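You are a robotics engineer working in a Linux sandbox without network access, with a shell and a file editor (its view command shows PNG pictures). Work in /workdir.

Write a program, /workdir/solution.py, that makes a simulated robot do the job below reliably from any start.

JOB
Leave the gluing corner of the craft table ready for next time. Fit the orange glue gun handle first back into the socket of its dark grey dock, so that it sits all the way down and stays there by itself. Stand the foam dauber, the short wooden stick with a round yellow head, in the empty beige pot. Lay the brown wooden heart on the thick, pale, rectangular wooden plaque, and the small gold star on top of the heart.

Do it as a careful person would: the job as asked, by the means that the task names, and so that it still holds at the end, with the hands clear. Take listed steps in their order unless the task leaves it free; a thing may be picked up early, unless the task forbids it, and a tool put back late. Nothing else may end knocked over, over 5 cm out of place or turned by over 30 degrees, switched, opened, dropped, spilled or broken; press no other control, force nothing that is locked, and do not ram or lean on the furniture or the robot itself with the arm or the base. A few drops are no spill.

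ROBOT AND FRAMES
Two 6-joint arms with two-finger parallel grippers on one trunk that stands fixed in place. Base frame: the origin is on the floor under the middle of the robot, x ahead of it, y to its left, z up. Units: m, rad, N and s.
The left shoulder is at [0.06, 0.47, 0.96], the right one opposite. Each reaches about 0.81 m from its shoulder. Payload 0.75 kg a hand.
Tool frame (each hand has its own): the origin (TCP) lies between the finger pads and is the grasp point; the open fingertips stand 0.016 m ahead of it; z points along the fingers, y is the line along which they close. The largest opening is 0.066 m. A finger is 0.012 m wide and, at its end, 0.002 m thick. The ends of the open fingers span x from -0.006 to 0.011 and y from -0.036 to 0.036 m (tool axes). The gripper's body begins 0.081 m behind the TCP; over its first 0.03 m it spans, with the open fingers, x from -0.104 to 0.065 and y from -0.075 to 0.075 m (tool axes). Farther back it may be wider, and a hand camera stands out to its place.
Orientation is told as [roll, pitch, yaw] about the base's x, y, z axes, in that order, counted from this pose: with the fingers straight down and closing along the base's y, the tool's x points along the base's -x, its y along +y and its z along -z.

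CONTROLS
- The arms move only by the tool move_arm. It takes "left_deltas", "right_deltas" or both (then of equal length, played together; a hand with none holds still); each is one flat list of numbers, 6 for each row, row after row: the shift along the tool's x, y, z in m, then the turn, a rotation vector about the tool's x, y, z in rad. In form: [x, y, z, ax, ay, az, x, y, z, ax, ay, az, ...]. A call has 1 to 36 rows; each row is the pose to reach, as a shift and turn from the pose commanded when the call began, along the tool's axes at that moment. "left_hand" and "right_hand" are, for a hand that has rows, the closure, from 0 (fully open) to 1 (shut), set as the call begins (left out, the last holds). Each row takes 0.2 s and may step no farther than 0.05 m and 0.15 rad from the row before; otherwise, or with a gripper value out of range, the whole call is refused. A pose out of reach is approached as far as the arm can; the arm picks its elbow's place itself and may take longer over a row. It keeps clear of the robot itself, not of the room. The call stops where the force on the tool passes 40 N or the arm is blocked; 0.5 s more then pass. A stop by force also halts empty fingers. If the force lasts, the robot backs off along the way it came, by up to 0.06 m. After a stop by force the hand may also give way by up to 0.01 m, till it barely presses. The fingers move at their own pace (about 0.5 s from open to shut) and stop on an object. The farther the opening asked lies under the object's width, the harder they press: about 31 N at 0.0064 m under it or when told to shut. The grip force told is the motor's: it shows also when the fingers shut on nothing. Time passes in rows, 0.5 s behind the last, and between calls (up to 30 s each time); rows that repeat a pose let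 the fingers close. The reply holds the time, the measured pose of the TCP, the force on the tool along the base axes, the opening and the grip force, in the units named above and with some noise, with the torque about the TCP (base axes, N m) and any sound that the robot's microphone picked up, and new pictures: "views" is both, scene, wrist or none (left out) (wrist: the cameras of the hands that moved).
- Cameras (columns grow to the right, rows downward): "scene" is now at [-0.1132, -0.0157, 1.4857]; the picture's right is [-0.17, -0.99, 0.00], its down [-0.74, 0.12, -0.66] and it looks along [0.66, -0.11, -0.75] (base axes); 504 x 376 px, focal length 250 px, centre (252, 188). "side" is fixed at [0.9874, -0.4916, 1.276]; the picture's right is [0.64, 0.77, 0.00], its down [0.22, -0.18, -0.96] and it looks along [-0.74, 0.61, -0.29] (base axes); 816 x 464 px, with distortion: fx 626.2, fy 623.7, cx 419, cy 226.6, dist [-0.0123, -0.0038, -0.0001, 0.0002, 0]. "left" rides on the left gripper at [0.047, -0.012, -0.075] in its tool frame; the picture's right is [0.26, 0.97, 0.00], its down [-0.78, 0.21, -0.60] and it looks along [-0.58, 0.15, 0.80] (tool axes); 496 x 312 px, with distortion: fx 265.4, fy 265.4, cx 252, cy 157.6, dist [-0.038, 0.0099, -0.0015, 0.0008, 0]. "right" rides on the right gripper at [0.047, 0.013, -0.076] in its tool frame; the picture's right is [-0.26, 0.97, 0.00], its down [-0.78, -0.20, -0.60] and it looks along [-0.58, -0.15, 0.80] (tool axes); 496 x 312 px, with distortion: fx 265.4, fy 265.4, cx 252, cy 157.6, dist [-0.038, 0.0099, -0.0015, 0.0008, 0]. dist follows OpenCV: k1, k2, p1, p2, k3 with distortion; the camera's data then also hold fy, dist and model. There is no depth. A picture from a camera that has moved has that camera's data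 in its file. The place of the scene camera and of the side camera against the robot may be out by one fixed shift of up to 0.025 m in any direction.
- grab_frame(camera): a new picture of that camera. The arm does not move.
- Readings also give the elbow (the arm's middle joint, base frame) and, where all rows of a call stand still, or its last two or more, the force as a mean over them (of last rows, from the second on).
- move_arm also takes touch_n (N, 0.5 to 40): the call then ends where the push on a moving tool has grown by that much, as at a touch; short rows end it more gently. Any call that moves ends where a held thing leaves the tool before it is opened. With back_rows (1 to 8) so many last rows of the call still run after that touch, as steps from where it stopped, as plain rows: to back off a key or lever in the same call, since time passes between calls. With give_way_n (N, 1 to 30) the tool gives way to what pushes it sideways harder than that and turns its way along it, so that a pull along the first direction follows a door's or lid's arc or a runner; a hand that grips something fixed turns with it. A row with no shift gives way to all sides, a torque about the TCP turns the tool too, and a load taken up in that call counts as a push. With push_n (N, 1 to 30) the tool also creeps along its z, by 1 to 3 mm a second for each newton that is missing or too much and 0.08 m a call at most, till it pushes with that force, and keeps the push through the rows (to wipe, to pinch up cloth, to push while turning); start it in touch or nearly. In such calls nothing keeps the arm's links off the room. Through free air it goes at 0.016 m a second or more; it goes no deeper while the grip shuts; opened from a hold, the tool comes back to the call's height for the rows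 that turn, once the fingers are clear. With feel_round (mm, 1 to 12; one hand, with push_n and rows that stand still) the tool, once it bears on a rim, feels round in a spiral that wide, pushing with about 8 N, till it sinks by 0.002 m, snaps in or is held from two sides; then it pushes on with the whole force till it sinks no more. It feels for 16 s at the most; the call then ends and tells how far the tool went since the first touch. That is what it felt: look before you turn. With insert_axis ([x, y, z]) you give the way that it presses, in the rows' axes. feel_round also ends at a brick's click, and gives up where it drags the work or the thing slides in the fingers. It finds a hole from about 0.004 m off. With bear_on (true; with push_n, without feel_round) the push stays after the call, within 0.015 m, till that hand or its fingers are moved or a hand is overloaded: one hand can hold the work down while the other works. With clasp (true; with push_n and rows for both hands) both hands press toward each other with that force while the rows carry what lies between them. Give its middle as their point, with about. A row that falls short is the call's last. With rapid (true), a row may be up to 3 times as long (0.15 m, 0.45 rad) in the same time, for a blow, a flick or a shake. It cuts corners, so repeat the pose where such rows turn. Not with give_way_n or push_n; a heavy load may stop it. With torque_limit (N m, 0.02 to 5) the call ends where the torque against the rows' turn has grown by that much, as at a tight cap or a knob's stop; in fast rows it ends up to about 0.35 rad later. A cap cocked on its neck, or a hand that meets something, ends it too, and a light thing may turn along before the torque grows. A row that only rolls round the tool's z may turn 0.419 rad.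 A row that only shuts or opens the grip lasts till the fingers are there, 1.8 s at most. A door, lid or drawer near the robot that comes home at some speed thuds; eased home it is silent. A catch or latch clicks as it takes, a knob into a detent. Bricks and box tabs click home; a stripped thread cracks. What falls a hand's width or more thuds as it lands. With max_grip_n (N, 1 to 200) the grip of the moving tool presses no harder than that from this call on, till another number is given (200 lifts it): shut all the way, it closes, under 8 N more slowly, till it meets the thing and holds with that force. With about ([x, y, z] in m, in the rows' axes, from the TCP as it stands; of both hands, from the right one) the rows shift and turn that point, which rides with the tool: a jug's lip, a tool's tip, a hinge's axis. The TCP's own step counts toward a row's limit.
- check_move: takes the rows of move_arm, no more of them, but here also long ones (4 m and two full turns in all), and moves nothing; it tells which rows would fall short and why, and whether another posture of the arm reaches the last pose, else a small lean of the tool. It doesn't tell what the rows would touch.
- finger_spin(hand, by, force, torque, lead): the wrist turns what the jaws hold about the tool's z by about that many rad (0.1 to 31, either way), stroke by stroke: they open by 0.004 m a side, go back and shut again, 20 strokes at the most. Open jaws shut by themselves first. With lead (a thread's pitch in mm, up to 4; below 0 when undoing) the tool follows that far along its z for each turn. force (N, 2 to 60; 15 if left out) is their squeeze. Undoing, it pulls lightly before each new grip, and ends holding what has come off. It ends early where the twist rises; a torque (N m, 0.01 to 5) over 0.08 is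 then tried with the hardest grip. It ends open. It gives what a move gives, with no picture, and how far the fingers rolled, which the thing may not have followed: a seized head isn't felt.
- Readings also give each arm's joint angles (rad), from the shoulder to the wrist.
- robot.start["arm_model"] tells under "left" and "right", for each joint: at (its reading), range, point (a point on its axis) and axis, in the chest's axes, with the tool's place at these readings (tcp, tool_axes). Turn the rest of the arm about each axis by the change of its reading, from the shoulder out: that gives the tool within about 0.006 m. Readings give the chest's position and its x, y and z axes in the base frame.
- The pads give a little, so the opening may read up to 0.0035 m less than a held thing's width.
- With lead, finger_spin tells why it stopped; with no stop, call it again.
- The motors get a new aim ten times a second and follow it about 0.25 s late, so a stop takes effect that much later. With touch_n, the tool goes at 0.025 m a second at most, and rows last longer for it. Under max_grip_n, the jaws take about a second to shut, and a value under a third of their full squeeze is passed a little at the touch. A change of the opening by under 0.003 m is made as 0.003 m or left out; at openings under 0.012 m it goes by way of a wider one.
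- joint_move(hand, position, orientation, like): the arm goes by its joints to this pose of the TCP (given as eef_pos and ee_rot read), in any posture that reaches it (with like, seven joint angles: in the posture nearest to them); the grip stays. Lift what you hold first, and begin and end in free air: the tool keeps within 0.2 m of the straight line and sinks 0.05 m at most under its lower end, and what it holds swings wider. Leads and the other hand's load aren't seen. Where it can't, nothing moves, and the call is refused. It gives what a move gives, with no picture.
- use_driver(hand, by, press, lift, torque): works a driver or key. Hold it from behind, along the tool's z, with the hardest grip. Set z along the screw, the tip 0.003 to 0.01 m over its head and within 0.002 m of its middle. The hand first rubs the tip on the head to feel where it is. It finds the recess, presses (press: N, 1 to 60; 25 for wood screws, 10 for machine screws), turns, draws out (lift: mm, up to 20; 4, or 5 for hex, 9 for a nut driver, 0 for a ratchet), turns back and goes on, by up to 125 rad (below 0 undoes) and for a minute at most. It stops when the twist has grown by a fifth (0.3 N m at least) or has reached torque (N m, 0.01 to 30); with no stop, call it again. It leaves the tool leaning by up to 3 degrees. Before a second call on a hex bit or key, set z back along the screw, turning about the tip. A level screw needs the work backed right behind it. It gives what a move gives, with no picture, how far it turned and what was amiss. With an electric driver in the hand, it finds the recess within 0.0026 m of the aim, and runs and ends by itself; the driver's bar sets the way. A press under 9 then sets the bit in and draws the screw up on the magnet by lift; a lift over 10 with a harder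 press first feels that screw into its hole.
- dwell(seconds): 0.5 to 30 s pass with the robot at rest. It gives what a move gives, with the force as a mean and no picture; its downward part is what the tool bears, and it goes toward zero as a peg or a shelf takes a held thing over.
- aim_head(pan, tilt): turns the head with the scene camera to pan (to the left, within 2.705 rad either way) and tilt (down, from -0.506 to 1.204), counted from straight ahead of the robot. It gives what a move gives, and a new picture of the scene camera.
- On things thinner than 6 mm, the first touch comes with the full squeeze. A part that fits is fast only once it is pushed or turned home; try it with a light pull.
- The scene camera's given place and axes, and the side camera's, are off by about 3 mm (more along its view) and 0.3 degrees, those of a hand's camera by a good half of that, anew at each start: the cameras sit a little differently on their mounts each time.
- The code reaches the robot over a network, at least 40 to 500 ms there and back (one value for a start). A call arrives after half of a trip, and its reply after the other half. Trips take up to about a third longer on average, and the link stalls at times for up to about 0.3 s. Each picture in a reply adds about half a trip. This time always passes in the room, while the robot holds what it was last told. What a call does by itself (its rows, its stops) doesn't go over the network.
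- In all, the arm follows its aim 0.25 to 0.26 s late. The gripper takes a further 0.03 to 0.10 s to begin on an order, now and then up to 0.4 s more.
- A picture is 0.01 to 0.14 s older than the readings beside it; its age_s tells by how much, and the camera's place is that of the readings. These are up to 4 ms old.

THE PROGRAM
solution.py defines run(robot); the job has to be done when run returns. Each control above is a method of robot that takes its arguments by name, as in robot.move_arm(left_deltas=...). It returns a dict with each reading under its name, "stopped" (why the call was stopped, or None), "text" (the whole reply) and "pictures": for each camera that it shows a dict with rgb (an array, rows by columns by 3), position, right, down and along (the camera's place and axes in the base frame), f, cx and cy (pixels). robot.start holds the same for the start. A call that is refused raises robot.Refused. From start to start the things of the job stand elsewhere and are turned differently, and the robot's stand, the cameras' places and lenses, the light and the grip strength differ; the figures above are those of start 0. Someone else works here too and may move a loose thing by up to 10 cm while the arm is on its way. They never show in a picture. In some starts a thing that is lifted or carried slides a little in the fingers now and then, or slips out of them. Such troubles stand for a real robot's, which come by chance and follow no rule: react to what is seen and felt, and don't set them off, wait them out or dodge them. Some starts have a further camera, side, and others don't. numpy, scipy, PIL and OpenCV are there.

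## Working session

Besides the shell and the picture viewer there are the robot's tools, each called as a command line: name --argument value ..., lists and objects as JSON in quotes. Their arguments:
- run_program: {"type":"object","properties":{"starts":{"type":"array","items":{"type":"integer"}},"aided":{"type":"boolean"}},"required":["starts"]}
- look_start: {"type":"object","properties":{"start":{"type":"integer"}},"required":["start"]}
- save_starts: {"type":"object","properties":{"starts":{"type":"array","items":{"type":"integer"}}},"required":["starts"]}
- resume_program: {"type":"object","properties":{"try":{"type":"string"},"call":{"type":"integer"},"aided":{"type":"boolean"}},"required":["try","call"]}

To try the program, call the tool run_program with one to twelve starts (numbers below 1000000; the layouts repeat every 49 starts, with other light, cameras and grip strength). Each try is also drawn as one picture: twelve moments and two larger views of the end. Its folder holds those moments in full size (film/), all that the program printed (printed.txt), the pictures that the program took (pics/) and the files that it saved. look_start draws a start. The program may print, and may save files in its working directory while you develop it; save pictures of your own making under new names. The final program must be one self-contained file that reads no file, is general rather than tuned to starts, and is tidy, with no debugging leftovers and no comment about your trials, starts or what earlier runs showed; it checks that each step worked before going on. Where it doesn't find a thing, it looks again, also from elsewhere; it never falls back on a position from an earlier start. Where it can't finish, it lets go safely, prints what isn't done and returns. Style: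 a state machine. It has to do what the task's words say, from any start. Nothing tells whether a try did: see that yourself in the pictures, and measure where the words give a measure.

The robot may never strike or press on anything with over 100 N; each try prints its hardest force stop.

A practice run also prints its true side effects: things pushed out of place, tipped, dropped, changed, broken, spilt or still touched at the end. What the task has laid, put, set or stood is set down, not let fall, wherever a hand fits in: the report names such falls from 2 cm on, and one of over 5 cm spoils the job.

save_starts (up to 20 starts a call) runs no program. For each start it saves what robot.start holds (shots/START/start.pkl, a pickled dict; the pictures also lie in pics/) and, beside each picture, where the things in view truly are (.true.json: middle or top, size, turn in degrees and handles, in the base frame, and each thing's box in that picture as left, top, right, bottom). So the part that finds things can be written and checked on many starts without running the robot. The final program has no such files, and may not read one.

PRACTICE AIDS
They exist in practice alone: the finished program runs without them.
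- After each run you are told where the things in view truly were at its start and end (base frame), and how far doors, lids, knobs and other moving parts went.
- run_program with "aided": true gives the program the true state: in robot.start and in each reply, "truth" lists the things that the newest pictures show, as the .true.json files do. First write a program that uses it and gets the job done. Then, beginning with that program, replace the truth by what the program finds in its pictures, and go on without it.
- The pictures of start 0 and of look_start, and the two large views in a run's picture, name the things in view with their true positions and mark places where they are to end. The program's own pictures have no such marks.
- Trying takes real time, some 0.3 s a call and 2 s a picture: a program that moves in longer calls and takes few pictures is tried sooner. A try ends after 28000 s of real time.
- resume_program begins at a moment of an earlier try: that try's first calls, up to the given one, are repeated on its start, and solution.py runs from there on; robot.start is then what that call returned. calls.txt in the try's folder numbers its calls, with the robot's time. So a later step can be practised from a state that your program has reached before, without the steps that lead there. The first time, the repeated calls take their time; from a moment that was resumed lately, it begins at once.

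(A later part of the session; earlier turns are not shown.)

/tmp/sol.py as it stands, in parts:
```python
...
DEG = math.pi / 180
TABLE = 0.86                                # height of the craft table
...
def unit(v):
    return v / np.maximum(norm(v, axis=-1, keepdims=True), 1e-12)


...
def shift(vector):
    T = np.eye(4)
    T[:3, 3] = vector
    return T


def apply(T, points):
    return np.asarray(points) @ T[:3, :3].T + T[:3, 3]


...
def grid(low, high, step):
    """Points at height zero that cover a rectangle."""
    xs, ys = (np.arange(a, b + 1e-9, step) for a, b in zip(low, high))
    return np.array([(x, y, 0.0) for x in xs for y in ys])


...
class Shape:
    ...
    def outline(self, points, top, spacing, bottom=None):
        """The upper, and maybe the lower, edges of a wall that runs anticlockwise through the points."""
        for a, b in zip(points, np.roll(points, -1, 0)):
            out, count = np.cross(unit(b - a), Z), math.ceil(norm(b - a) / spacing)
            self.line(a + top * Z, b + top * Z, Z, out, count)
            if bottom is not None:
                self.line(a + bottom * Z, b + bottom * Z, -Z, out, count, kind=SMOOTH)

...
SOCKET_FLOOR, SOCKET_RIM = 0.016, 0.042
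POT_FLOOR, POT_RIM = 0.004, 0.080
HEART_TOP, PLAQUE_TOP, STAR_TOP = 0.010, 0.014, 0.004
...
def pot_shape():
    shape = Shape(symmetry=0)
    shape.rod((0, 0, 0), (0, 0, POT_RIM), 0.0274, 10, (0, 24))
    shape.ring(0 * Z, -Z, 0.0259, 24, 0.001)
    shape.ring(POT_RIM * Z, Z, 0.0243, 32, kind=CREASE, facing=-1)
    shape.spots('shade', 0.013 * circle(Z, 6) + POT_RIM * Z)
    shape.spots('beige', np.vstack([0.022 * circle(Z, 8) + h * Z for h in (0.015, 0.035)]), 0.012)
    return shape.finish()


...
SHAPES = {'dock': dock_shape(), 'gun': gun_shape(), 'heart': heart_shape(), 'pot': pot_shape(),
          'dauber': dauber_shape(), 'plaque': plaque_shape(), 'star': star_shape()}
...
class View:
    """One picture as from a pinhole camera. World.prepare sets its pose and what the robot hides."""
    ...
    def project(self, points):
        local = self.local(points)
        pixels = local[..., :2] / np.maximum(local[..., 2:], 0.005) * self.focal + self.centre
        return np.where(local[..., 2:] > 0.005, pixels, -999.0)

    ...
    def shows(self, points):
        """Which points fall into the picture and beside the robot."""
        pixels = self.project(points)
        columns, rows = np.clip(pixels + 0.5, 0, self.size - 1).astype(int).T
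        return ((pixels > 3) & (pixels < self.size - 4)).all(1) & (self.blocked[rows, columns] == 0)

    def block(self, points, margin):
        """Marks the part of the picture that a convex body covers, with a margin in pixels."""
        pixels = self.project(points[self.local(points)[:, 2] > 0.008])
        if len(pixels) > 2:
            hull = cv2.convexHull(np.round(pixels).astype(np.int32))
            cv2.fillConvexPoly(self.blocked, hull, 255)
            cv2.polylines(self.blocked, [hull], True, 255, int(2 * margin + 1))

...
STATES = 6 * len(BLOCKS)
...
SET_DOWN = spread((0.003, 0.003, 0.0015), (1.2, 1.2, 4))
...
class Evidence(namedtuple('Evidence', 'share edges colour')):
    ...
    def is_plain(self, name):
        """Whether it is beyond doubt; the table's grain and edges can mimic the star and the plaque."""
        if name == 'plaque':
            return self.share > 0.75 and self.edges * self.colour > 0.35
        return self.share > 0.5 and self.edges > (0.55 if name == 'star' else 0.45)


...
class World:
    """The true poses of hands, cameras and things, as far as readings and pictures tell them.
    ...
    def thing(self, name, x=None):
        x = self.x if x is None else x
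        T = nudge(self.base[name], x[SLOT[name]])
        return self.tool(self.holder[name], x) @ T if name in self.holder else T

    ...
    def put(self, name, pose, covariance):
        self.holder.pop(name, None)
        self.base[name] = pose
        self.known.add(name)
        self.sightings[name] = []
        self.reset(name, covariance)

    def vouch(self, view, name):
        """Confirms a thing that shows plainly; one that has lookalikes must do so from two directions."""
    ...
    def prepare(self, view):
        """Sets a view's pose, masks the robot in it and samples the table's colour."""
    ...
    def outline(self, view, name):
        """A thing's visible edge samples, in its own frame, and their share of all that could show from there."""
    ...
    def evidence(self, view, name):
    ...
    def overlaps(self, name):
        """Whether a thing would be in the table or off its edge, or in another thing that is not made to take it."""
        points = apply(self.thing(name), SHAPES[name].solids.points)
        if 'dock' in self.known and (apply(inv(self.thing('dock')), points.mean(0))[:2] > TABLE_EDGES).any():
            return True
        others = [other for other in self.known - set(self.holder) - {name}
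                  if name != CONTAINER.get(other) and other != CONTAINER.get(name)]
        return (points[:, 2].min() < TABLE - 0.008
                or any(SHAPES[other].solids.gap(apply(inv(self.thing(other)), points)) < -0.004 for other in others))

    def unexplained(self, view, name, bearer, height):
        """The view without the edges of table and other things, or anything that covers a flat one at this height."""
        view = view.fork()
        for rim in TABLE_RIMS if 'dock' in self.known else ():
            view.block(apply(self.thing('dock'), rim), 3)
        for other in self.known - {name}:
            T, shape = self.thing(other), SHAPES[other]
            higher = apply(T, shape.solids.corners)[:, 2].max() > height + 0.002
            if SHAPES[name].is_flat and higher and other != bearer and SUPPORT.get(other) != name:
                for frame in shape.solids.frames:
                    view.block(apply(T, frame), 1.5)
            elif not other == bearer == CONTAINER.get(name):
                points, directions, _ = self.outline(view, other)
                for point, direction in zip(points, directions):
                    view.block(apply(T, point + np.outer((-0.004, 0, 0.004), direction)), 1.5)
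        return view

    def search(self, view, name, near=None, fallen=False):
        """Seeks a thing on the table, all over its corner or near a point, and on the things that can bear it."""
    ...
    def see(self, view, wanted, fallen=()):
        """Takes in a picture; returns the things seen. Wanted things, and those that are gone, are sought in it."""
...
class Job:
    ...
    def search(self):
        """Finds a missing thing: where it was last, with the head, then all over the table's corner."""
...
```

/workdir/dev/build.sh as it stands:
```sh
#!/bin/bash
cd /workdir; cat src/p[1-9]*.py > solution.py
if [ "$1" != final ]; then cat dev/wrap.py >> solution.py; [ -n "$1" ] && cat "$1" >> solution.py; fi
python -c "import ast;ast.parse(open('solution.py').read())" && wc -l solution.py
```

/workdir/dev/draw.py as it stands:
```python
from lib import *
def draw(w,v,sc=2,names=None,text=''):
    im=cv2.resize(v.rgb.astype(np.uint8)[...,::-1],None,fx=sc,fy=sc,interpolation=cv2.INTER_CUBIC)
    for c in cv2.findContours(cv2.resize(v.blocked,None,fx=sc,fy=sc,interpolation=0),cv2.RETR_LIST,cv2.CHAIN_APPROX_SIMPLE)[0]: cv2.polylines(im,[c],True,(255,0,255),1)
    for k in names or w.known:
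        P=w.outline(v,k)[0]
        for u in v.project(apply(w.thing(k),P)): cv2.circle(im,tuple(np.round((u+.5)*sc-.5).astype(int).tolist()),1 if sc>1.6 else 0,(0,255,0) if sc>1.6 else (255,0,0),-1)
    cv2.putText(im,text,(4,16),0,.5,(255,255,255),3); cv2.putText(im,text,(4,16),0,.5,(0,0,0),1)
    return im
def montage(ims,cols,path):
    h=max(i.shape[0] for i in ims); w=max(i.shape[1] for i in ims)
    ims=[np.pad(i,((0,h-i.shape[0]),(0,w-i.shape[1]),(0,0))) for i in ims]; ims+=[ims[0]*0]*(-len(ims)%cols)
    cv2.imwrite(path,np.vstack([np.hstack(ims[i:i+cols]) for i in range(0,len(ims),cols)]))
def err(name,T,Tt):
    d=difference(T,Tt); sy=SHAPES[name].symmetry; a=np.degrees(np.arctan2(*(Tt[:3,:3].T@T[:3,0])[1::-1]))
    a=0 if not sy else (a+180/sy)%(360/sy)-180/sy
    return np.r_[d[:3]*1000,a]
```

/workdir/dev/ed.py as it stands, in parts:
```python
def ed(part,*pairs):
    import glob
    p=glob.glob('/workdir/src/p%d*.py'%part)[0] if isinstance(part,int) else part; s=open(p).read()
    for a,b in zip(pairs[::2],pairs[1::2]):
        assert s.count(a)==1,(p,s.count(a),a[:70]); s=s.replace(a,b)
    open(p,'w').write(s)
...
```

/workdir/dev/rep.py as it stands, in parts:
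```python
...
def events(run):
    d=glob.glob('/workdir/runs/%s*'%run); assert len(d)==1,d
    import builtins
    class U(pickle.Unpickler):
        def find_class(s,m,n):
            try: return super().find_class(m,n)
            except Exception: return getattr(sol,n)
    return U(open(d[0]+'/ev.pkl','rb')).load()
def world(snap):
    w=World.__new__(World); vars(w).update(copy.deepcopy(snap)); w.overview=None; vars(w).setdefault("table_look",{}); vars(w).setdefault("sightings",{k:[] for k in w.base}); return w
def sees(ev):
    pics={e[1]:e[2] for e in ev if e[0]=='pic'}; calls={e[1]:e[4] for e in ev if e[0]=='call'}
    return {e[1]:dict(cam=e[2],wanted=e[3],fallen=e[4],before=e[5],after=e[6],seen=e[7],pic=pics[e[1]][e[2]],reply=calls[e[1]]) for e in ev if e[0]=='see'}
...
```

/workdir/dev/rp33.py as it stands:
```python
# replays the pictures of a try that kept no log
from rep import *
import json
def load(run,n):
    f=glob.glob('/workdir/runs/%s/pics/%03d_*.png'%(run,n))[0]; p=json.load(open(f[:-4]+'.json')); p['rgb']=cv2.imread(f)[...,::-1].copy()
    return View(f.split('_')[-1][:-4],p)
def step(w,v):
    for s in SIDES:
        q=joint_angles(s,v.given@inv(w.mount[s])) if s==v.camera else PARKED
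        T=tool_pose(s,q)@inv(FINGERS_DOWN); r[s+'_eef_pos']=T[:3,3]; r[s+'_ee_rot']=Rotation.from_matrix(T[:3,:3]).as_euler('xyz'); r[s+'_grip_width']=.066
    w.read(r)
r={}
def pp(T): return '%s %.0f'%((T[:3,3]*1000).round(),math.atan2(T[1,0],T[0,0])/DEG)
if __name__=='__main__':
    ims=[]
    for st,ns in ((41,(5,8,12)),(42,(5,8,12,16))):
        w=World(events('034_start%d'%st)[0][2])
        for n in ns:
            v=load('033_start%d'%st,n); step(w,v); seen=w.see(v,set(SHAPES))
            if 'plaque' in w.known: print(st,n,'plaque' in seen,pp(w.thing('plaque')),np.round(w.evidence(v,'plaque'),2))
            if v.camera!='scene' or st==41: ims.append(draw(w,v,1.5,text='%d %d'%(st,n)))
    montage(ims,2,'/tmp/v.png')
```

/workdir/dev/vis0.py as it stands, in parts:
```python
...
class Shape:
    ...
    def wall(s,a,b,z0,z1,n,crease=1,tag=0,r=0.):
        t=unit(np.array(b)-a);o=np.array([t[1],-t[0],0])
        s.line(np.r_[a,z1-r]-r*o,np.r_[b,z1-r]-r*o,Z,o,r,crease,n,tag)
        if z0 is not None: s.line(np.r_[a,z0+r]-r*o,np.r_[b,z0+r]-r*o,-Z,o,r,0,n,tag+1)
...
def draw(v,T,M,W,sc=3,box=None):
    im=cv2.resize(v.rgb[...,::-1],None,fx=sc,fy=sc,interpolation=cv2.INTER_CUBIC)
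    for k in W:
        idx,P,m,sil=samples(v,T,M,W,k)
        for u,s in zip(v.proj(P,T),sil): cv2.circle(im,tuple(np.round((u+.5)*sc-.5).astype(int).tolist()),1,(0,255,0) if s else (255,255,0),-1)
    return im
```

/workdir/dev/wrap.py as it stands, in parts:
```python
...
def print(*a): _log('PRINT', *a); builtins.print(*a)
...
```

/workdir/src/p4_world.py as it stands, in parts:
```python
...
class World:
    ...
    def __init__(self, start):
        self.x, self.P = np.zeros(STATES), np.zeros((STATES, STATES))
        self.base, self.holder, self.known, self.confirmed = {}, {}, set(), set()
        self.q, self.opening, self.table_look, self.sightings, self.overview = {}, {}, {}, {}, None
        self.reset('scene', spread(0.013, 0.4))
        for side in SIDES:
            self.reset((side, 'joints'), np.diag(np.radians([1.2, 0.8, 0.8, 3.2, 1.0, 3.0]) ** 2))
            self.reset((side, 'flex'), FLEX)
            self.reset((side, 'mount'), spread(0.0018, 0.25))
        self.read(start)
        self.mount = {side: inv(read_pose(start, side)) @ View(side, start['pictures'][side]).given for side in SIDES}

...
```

```bash
cd /workdir/dev; export PYTHONPATH=.:$PYTHONPATH
cat > rp39.py <<'E'
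from rp33 import *
RUN='039_start218'
def pre():
    w=World(pickle.load(open('/workdir/shots/218/start.pkl','rb')))
    for n in (5,8,12,19,22):
        v=load(RUN,n); step(w,v); seen=w.see(v,set(SHAPES) if n<16 else set())
        for k in seen:
            if v.camera!='scene': w.vouch(v,k)
    w.known-={'gun','dauber'}; w.confirmed-={'gun','dauber','pot','heart'}
    for n in (82,85,88): v=load(RUN,n); step(w,v); w.see(v,{'gun','pot','heart'},{'gun'})
    w.put('gun',w.thing('dock')@shift(SOCKET_FLOOR*Z),SET_DOWN)
    for n in (204,209): v=load(RUN,n); step(w,v); w.see(v,{'gun','pot','heart'})
    w.known.discard('dauber'); return w
if __name__=='__main__':
    w=pre(); pickle.dump({k:x for k,x in vars(w).items() if k!='overview'},open('/tmp/w218.pkl','wb')); ims=[]
    print(pp(w.thing('pot')))
    for n in (209,215,217,219,221,223):
        v=load(RUN,n); step(w,v); seen=w.see(v,{'dauber'},{'dauber'})
        if 'dauber' in w.known:
            if 'dauber' in seen and v.camera!='scene': w.vouch(v,'dauber')
            T=inv(w.thing('pot'))@w.thing('dauber')
            print(n,'dauber' in seen,(T[:3,3]*1000).round(),T[:3,2].round(2),np.round(w.evidence(v,'dauber'),2),len(w.outline(v,'dauber')[0]),'dauber' in w.confirmed)
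        else: print(n,'unknown')
        if v.camera!='scene':
            im=draw(w,v,3,names=['dauber'] if 'dauber' in w.known else ['pot']); c=(v.project(apply(w.thing('pot'),[.06*Z]))[0]*3).astype(int); im=np.pad(im,((200,200),(200,200),(0,0)))[c[1]+40:c[1]+360,c[0]+40:c[0]+360].copy(); cv2.putText(im,str(n),(4,16),0,.55,(0,255,0),2); ims.append(im)
    montage(ims,5,'/tmp/v.png')
E
ls ../shots/218 >/dev/null 2>&1 && python rp39.py
```

```text
[380. 178. 860.] -4
209 unknown
215 True [-14. -16.  -0.] [-0. -0.  1.] [1.   0.6  0.19] 14 True
217 False [-13. -16.  -0.] [-0. -0.  1.] [1.   0.27 0.44] 14 True
219 False [-13. -16.  -0.] [-0. -0.  1.] [1.   0.43 0.55] 14 True
221 True [ -3. -16.  -0.] [-0. -0.  1.] [1.   0.77 0.57] 14 True
223 True [-14. -15.  -0.] [-0. -0.  1.] [1.   0.72 0.44] 14 True
```

View /tmp/v.png

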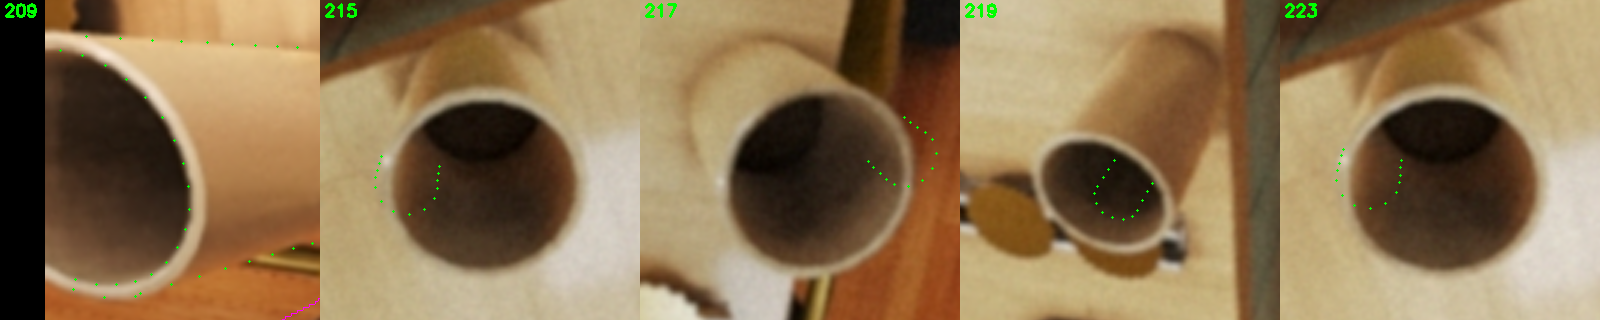

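```bash
cd /workdir/dev; export PYTHONPATH=.:$PYTHONPATH; cat > pot_eval.py <<'E'
# dauber in the pot: evidence in true views, and what the search makes of the empty pot
from rep import *
def one(f):
    run=f.split('/')[-2]; out=[]
    try: S=sees(events(run))
    except Exception: return out
    for n,s in S.items():
        w=world(s['after'])
        if len(w.x)!=STATES or not {'pot','dauber','dock'}<=w.known: continue
        v=View(s['cam'],s['pic']); w.prepare(v); pot=w.thing('pot'); d=norm(w.thing('dauber')[:2,3]-pot[:2,3])
        if not v.shows(apply(pot,[.1*Z,.08*Z])).all(): continue
        e=v.eye-apply(pot,.08*Z); base=dict(run=run,n=n,cam=s['cam'],dir=unit(pot[:3,3]-v.eye),dist=norm(e),el=math.degrees(math.atan2(e[2],norm(e[:2]))),wanted='dauber' in s['wanted'])
        if d<.03 and 'dauber' not in w.holder:
            out.append(dict(base,kind='true',ev=tuple(w.evidence(v,'dauber')),seen='dauber' in s['seen'],off=d))
        elif d>.06 and norm(e)<.45 or d>.06 and s['cam']=='scene':
            real=w.thing('dauber'); [v.block(apply(real,fr),3) for fr in SHAPES['dauber'].solids.frames]
            w.known.discard('dauber'); w.holder.pop('dauber',None); w.confirmed.discard('dauber')
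            pts=grid((-.03,-.03),(.03,.03),.004)+np.r_[pot[:2,3],TABLE]; keep=World.table_points; World.table_points=lambda *a:pts
            try: ok=w.search(v,'dauber',None,True)
            finally: World.table_points=keep
            T=inv(pot)@w.thing('dauber'); inside=ok and norm(T[:2,3])<.036 and T[2,2]>.86
            r=dict(base,kind='empty',ok=inside)
            if inside: r.update(ev=tuple(w.evidence(v,'dauber')),off=norm(T[:2,3]),T=T)
            out.append(r)
    return out
if __name__=='__main__':
    import multiprocessing as mp
    fs=[f for f in sorted(glob.glob('/workdir/runs/03[0145]_*/ev.pkl'))]
    with mp.Pool(2) as p: R=sum(p.map(one,fs,1),[])
    pickle.dump(R,open('/tmp/pot.pkl','wb')); np.set_printoptions(precision=2,suppress=True)
    for cam in (0,1):
        L=[r for r in R if r['kind']=='true' and (r['cam']=='scene')==cam and r['ev'][0]>.5 and (cam or r['dist']<.35)]
        print('true','scene' if cam else 'hand',len(L),'pct 1,5,25,50 edges',np.percentile([r['ev'][1] for r in L],[1,5,25,50]),'colour',np.percentile([r['ev'][2] for r in L],[1,5,25,50]),'off max',max(r['off'] for r in L))
        L=[r for r in R if r['kind']=='empty' and (r['cam']=='scene')==cam]; F=[r for r in L if r['ok']]
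        print('empty',len(L),'false',len(F))
        if F: print('   pct 0,25,50,75,100 edges',np.percentile([r['ev'][1] for r in F],[0,25,50,75,100]),'colour',np.percentile([r['ev'][2] for r in F],[0,25,50,75,100]),'off mm',np.percentile([1000*r['off'] for r in F],[0,10,25,50,75,100]))
E
time timeout 560 python pot_eval.py
```

```text
true hand 87 pct 1,5,25,50 edges [0.27 0.4  0.64 0.75] colour [0.   0.01 0.41 0.73] off max 0.0256603945365939
empty 186 false 28
   pct 0,25,50,75,100 edges [0.45 0.58 0.63 0.7  0.81] colour [0.01 0.6  0.7  0.79 1.  ] off mm [ 4.52 15.44 17.72 20.32 23.97 29.93]
true scene 43 pct 1,5,25,50 edges [0.5  0.57 0.76 0.85] colour [0.14 0.39 0.58 0.75] off max 0.0173905161826731
empty 45 false 25
   pct 0,25,50,75,100 edges [0.63 0.67 0.71 0.76 0.83] colour [0.42 0.65 0.73 0.81 0.91] off mm [16.32 18.53 19.66 21.   24.31 28.  ]
real	1m22.617s
user	2m28.920s
sys	0m5.480s
```

```bash
cd /workdir/dev; export PYTHONPATH=.:$PYTHONPATH; rm -rf /tmp/src_036; cp -r ../src /tmp/src_036; cat ed.py; head -12 lib.py; cat > /tmp/e.py <<'E'
from ed import *
ed(2,"POT_FLOOR, POT_RIM = 0.004, 0.080","POT_FLOOR, POT_RIM, POT_RADIUS = 0.004, 0.080, 0.0274",
   "(0, 0, POT_RIM), 0.0274, 10","(0, 0, POT_RIM), POT_RADIUS, 10")
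ed(4,'''TABLE_EDGES).any():
            return True
        others =''','''TABLE_EDGES).any():
            return True
        if name == 'dauber' and 'pot' in self.known and self.pierces_pot(points):
            return True
        others =''',
'''    def unexplained(self''','''    def pierces_pot(self, points):
        """Whether a thing with these points would lie partly in the pot and partly outside its wall."""
        local = apply(inv(self.thing('pot')), points)
        outside = norm(local[local[:, 2] < POT_RIM, :2], axis=1) - POT_RADIUS
        return (outside < -0.004).any() and (outside > 0.001).any()

    def unexplained(self''')
E
python /tmp/e.py; ./build.sh; python rp39.py; timeout 500 python pot_eval.py
```

```text
def ed(part,*pairs):
    import glob
    p=glob.glob('/workdir/src/p%d*.py'%part)[0] if isinstance(part,int) else part; s=open(p).read()
    for a,b in zip(pairs[::2],pairs[1::2]):
        assert s.count(a)==1,(p,s.count(a),a[:70]); s=s.replace(a,b)
    open(p,'w').write(s)
def cut(part,start,end,new):
    import glob
    p=glob.glob('/workdir/src/p%d*.py'%part)[0] if isinstance(part,int) else part; s=open(p).read()
    assert s.count(start)==1,(s.count(start),start); i=s.index(start); j=s.index(end,i+1) if end else len(s)
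    open(p,'w').write(s[:i]+new+s[j:])
import sys,pickle,json,glob,os,time,types
sys.dont_write_bytecode=True
def source(upto=9): return ''.join(open(f).read() for f in sorted(glob.glob('/workdir/src/p[1-%d]*.py'%upto)))
open('/tmp/sol.py','w').write(source()); sys.path.insert(0,'/tmp')
import sol; from sol import *
np.set_printoptions(precision=3,suppress=True,linewidth=200)
NAMES={'gun':'glue gun','dock':'glue dock','dauber':'foam dauber','pot':'stir stick pot','heart':'wooden heart','plaque':'pine plaque','star':'star charm'}
def truth_poses(things):
    T={t['name']:t for t in things}; o={}
    for k,n in NAMES.items():
        if n not in T: continue
        t=T[n]; c=np.array(t.get('centre',t.get('top'))); a=math.radians(t['yaw']); z=t['foot_top_z'][0] if k!='dock' else .86
2554 solution.py
[380. 178. 860.] -4
209 unknown
215 unknown
217 unknown
219 unknown
221 True [-12.  83.  20.] [ 0.98 -0.13 -0.13] [1.   0.64 0.79] 66 False
223 False [-12.  83.  20.] [ 0.98 -0.13 -0.13] [0.38 0.22 0.5 ] 26 False
true hand 87 pct 1,5,25,50 edges [0.27 0.4  0.64 0.75] colour [0.   0.01 0.41 0.73] off max 0.0256603945365939
empty 186 false 2
   pct 0,25,50,75,100 edges [0.54 0.55 0.56 0.56 0.57] colour [0.5  0.59 0.68 0.77 0.85] off mm [4.52 4.63 4.78 5.04 5.3  5.57]
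true scene 43 pct 1,5,25,50 edges [0.5  0.57 0.76 0.85] colour [0.14 0.39 0.58 0.75] off max 0.0173905161826731
empty 45 false 3
   pct 0,25,50,75,100 edges [0.6  0.65 0.69 0.7  0.7 ] colour [0.56 0.61 0.66 0.7  0.74] off mm [7.5  7.87 8.41 9.32 9.51 9.69]
```

```bash
cd /workdir/dev; export PYTHONPATH=.:$PYTHONPATH; cat > pot_true.py <<'E'
# replays the looks after the dauber's release with the present code; also a fresh search of the filled pot
from rep import *
def one(f):
    run=f.split('/')[-2]; S=sees(events(run)); rows=[]; fresh=[]
    for n,s in S.items():
        b=world(s['before'])
        if len(b.x)!=STATES or not {'pot','dauber'}<=b.known or 'dauber' in b.holder or s['cam']=='scene': continue
        if norm(b.thing('dauber')[:2,3]-b.thing('pot')[:2,3])>.03 or 'dauber' not in s['wanted']: continue
        v=View(s['cam'],s['pic']); seen=b.see(v,s['wanted'],s['fallen']); e=b.evidence(v,'dauber')
        rows.append((n,'dauber' in seen and e.is_plain('dauber'),unit(b.thing('dauber')[:3,3]-v.eye),tuple(e),norm(b.thing('dauber')[:2,3]-b.thing('pot')[:2,3])))
        if e.share>.5:
            b.known.discard('dauber'); b.confirmed.discard('dauber'); pot=b.thing('pot')
            pts=grid((-.03,-.03),(.03,.03),.004)+np.r_[pot[:2,3],TABLE]; keep=World.table_points; World.table_points=lambda *a:pts
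            try: fresh.append(b.search(v,'dauber',None,True) and norm(b.thing('dauber')[:2,3]-pot[:2,3])<.012)
            finally: World.table_points=keep
    return run,rows,fresh
if __name__=='__main__':
    import multiprocessing as mp
    with mp.Pool(2) as p: R=p.map(one,sorted(glob.glob('/workdir/runs/0[23][0-9]_*/ev.pkl'))[-46:],1)
    one_=two=0; F=sum((r[2] for r in R),[])
    for run,rows,_ in R:
        P=[r for r in rows if r[1]]; ok2=any(a[2]@b[2]<math.cos(30*DEG) for a in P for b in P); one_+=bool(P); two+=ok2
        if not ok2 or max(r[4] for r in rows)>.01: print(run,[(r[0],bool(r[1]),np.round(r[3],2).tolist(),round(r[4]*1000)) for r in rows])
    print(len(R),'runs; plain once',one_,'from two directions',two,'; fresh search finds it',sum(F),'of',len(F))
E
time timeout 560 python pot_true.py
```

```text
029_start101 [(75, True, [1.0, 0.97, 0.06], 2), (76, False, [0.0, 0.0, 0.0], 2)]
029_start103 [(103, False, [1.0, 0.62, 0.03], 1), (104, True, [0.94, 0.77, 1.0], 1)]
029_start104 [(100, True, [1.0, 0.82, 1.0], 7), (101, False, [1.0, 0.32, 0.84], 7), (137, True, [1.0, 0.72, 0.64], 17), (139, True, [1.0, 0.69, 0.61], 17), (141, True, [1.0, 0.83, 0.0], 17)]
029_start107 [(98, True, [1.0, 0.79, 0.74], 2), (99, False, [0.0, 0.0, 0.0], 2)]
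029_start109 [(100, False, [1.0, 0.44, 0.65], 2), (101, True, [1.0, 0.8, 0.0], 17)]
029_start99 [(100, False, [1.0, 0.36, 0.46], 3), (101, False, [0.0, 0.0, 0.0], 2), (104, True, [1.0, 0.89, 0.85], 1)]
030_start110 [(77, False, [1.0, 0.63, 0.32], 0), (78, False, [0.0, 0.0, 0.0], 0), (82, True, [1.0, 0.8, 0.76], 1)]
030_start111 [(105, True, [1.0, 0.63, 0.41], 1), (106, False, [0.0, 0.0, 0.0], 1)]
030_start114 [(101, True, [1.0, 0.86, 0.32], 2), (102, False, [0.0, 0.0, 0.0], 2)]
030_start115 [(100, True, [1.0, 0.67, 0.43], 1), (101, True, [1.0, 0.71, 1.0], 15)]
030_start117 [(107, True, [1.0, 0.84, 1.0], 7), (108, False, [1.0, 0.44, 1.0], 7)]
030_start120 [(121, True, [1.0, 0.75, 0.52], 2), (122, False, [0.0, 0.0, 0.0], 2)]
030_start121 [(99, False, [1.0, 0.47, 0.08], 2), (100, True, [1.0, 0.77, 0.95], 1)]
031_start122 [(101, True, [1.0, 0.6, 0.75], 3), (102, True, [1.0, 0.58, 0.91], 14)]
031_start124 [(115, True, [1.0, 0.71, 0.75], 1), (116, False, [0.0, 0.0, 0.0], 1)]
031_start126 [(133, True, [1.0, 0.74, 0.84], 3), (134, False, [0.71, 0.17, 0.6], 11), (137, False, [1.0, 0.28, 0.9], 11), (139, True, [1.0, 0.64, 0.96], 2)]
031_start128 [(103, True, [1.0, 0.63, 0.75], 0), (104, False, [0.56, 0.23, 0.6], 14), (107, True, [1.0, 0.66, 0.73], 1)]
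031_start133 [(108, True, [1.0, 0.63, 0.62], 1), (109, False, [0.0, 0.0, 0.0], 11)]
034_start41 [(78, False, [1.0, 0.44, 0.49], 1), (79, True, [1.0, 0.81, 0.86], 0), (82, True, [1.0, 0.89, 1.0], 0)]
034_start42 [(187, True, [1.0, 0.77, 0.06], 1), (188, False, [0.0, 0.0, 0.0], 1)]
035_start140 [(109, True, [1.0, 0.8, 0.0], 2), (110, False, [0.0, 0.0, 0.0], 2)]
035_start172 [(107, False, [1.0, 0.48, 0.09], 2), (108, True, [1.0, 0.71, 0.89], 3)]
035_start180 [(101, True, [1.0, 0.76, 1.0], 6), (102, False, [1.0, 0.33, 0.62], 11), (166, False, [1.0, 0.18, 0.0], 11), (169, False, [1.0, 0.35, 0.23], 11), (173, False, [1.0, 0.59, 0.0], 14), (175, False, [1.0, 0.37, 0.17], 14), (177, True, [1.0, 0.95, 0.75], 1)]
035_start183 [(119, False, [1.0, 0.7, 0.0], 1), (120, False, [0.0, 0.0, 0.0], 1), (125, True, [1.0, 0.86, 0.81], 2)]
035_start189 [(113, True, [1.0, 0.87, 0.01], 2), (114, False, [0.0, 0.0, 0.0], 2)]
46 runs; plain once 46 from two directions 25 ; fresh search finds it 46 of 95
real	1m0.071s
user	1m53.948s
sys	0m1.622s
```

```bash
cd /workdir; ls; ls dev src; cat dev/build.sh; diff -r /tmp/src_036 src
```

```text
dev
pics
runs
shots
solution.py
src
start0
dev:
adopt.py
base_exp.py
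build.sh
col.py
col2.py
crop.py
diag.py
diag2.py
draw.py
dry.py
e30.py
e31.py
e32.py
ed.py
ends.py
err0.py
err1.py
exp1.py
exp2.py
fake.py
falls.pkl
falls.py
fing.py
fing2.py
fit0.py
flatscore.py
fm.pkl
fr.py
fr0.py
fr1.py
fr2.py
fr3.py
fr4.py
g.pkl
gt.py
hand0.py
hold.py
hr.py
hr2.py
ih.py
kin.py
lag5.py
lag6.py
lag7.py
lg.sh
lib.py
lw.sh
lying.py
mont.py
moved.py
mv.py
picks.py
plan0.py
plan1.py
plan2.py
plan3.py
plan4.py
plan5.py
plan6.py
plan7.py
pot_eval.py
pot_true.py
pq_an.py
pq_an2.py
pq_an3.py
pq_an4.py
pq_feat.py
pq_keep.py
pq_make.py
pq_score.py
pq_score2.py
pq_search.py
pq_show.py
regress.py
rehold.py
rel.py
rep.py
rp33.py
rp36.py
rp39.py
rt.py
sag.py
sceneT.pkl
st1.py
st2.py
summ.py
t1.py
top.py
tr.py
up1.py
up2.py
vis0.py
vis1.py
vis2.py
watchdog.py
why.py
wrap.py
x_drop.py
x_drop2.py
x_flat.py
x_gun.py
x_heart.py
x_res.py

src:
p1_geometry.py
p2_shapes.py
p3_pictures.py
p4_world.py
p5_planning.py
p6_motion.py
p7_job.py
#!/bin/bash
cd /workdir; cat src/p[1-9]*.py > solution.py
if [ "$1" != final ]; then cat dev/wrap.py >> solution.py; [ -n "$1" ] && cat "$1" >> solution.py; fi
python -c "import ast;ast.parse(open('solution.py').read())" && wc -l solution.py
diff -r /tmp/src_036/p2_shapes.py src/p2_shapes.py
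120c120
< POT_FLOOR, POT_RIM = 0.004, 0.080
---
> POT_FLOOR, POT_RIM, POT_RADIUS = 0.004, 0.080, 0.0274
172c172
<     shape.rod((0, 0, 0), (0, 0, POT_RIM), 0.0274, 10, (0, 24))
---
>     shape.rod((0, 0, 0), (0, 0, POT_RIM), POT_RADIUS, 10, (0, 24))
diff -r /tmp/src_036/p4_world.py src/p4_world.py
423a424,425
>         if name == 'dauber' and 'pot' in self.known and self.pierces_pot(points):
>             return True
427a430,435
> 
>     def pierces_pot(self, points):
>         """Whether a thing with these points would lie partly in the pot and partly outside its wall."""
>         local = apply(inv(self.thing('pot')), points)
>         outside = norm(local[local[:, 2] < POT_RIM, :2], axis=1) - POT_RADIUS
>         return (outside < -0.004).any() and (outside > 0.001).any()
```

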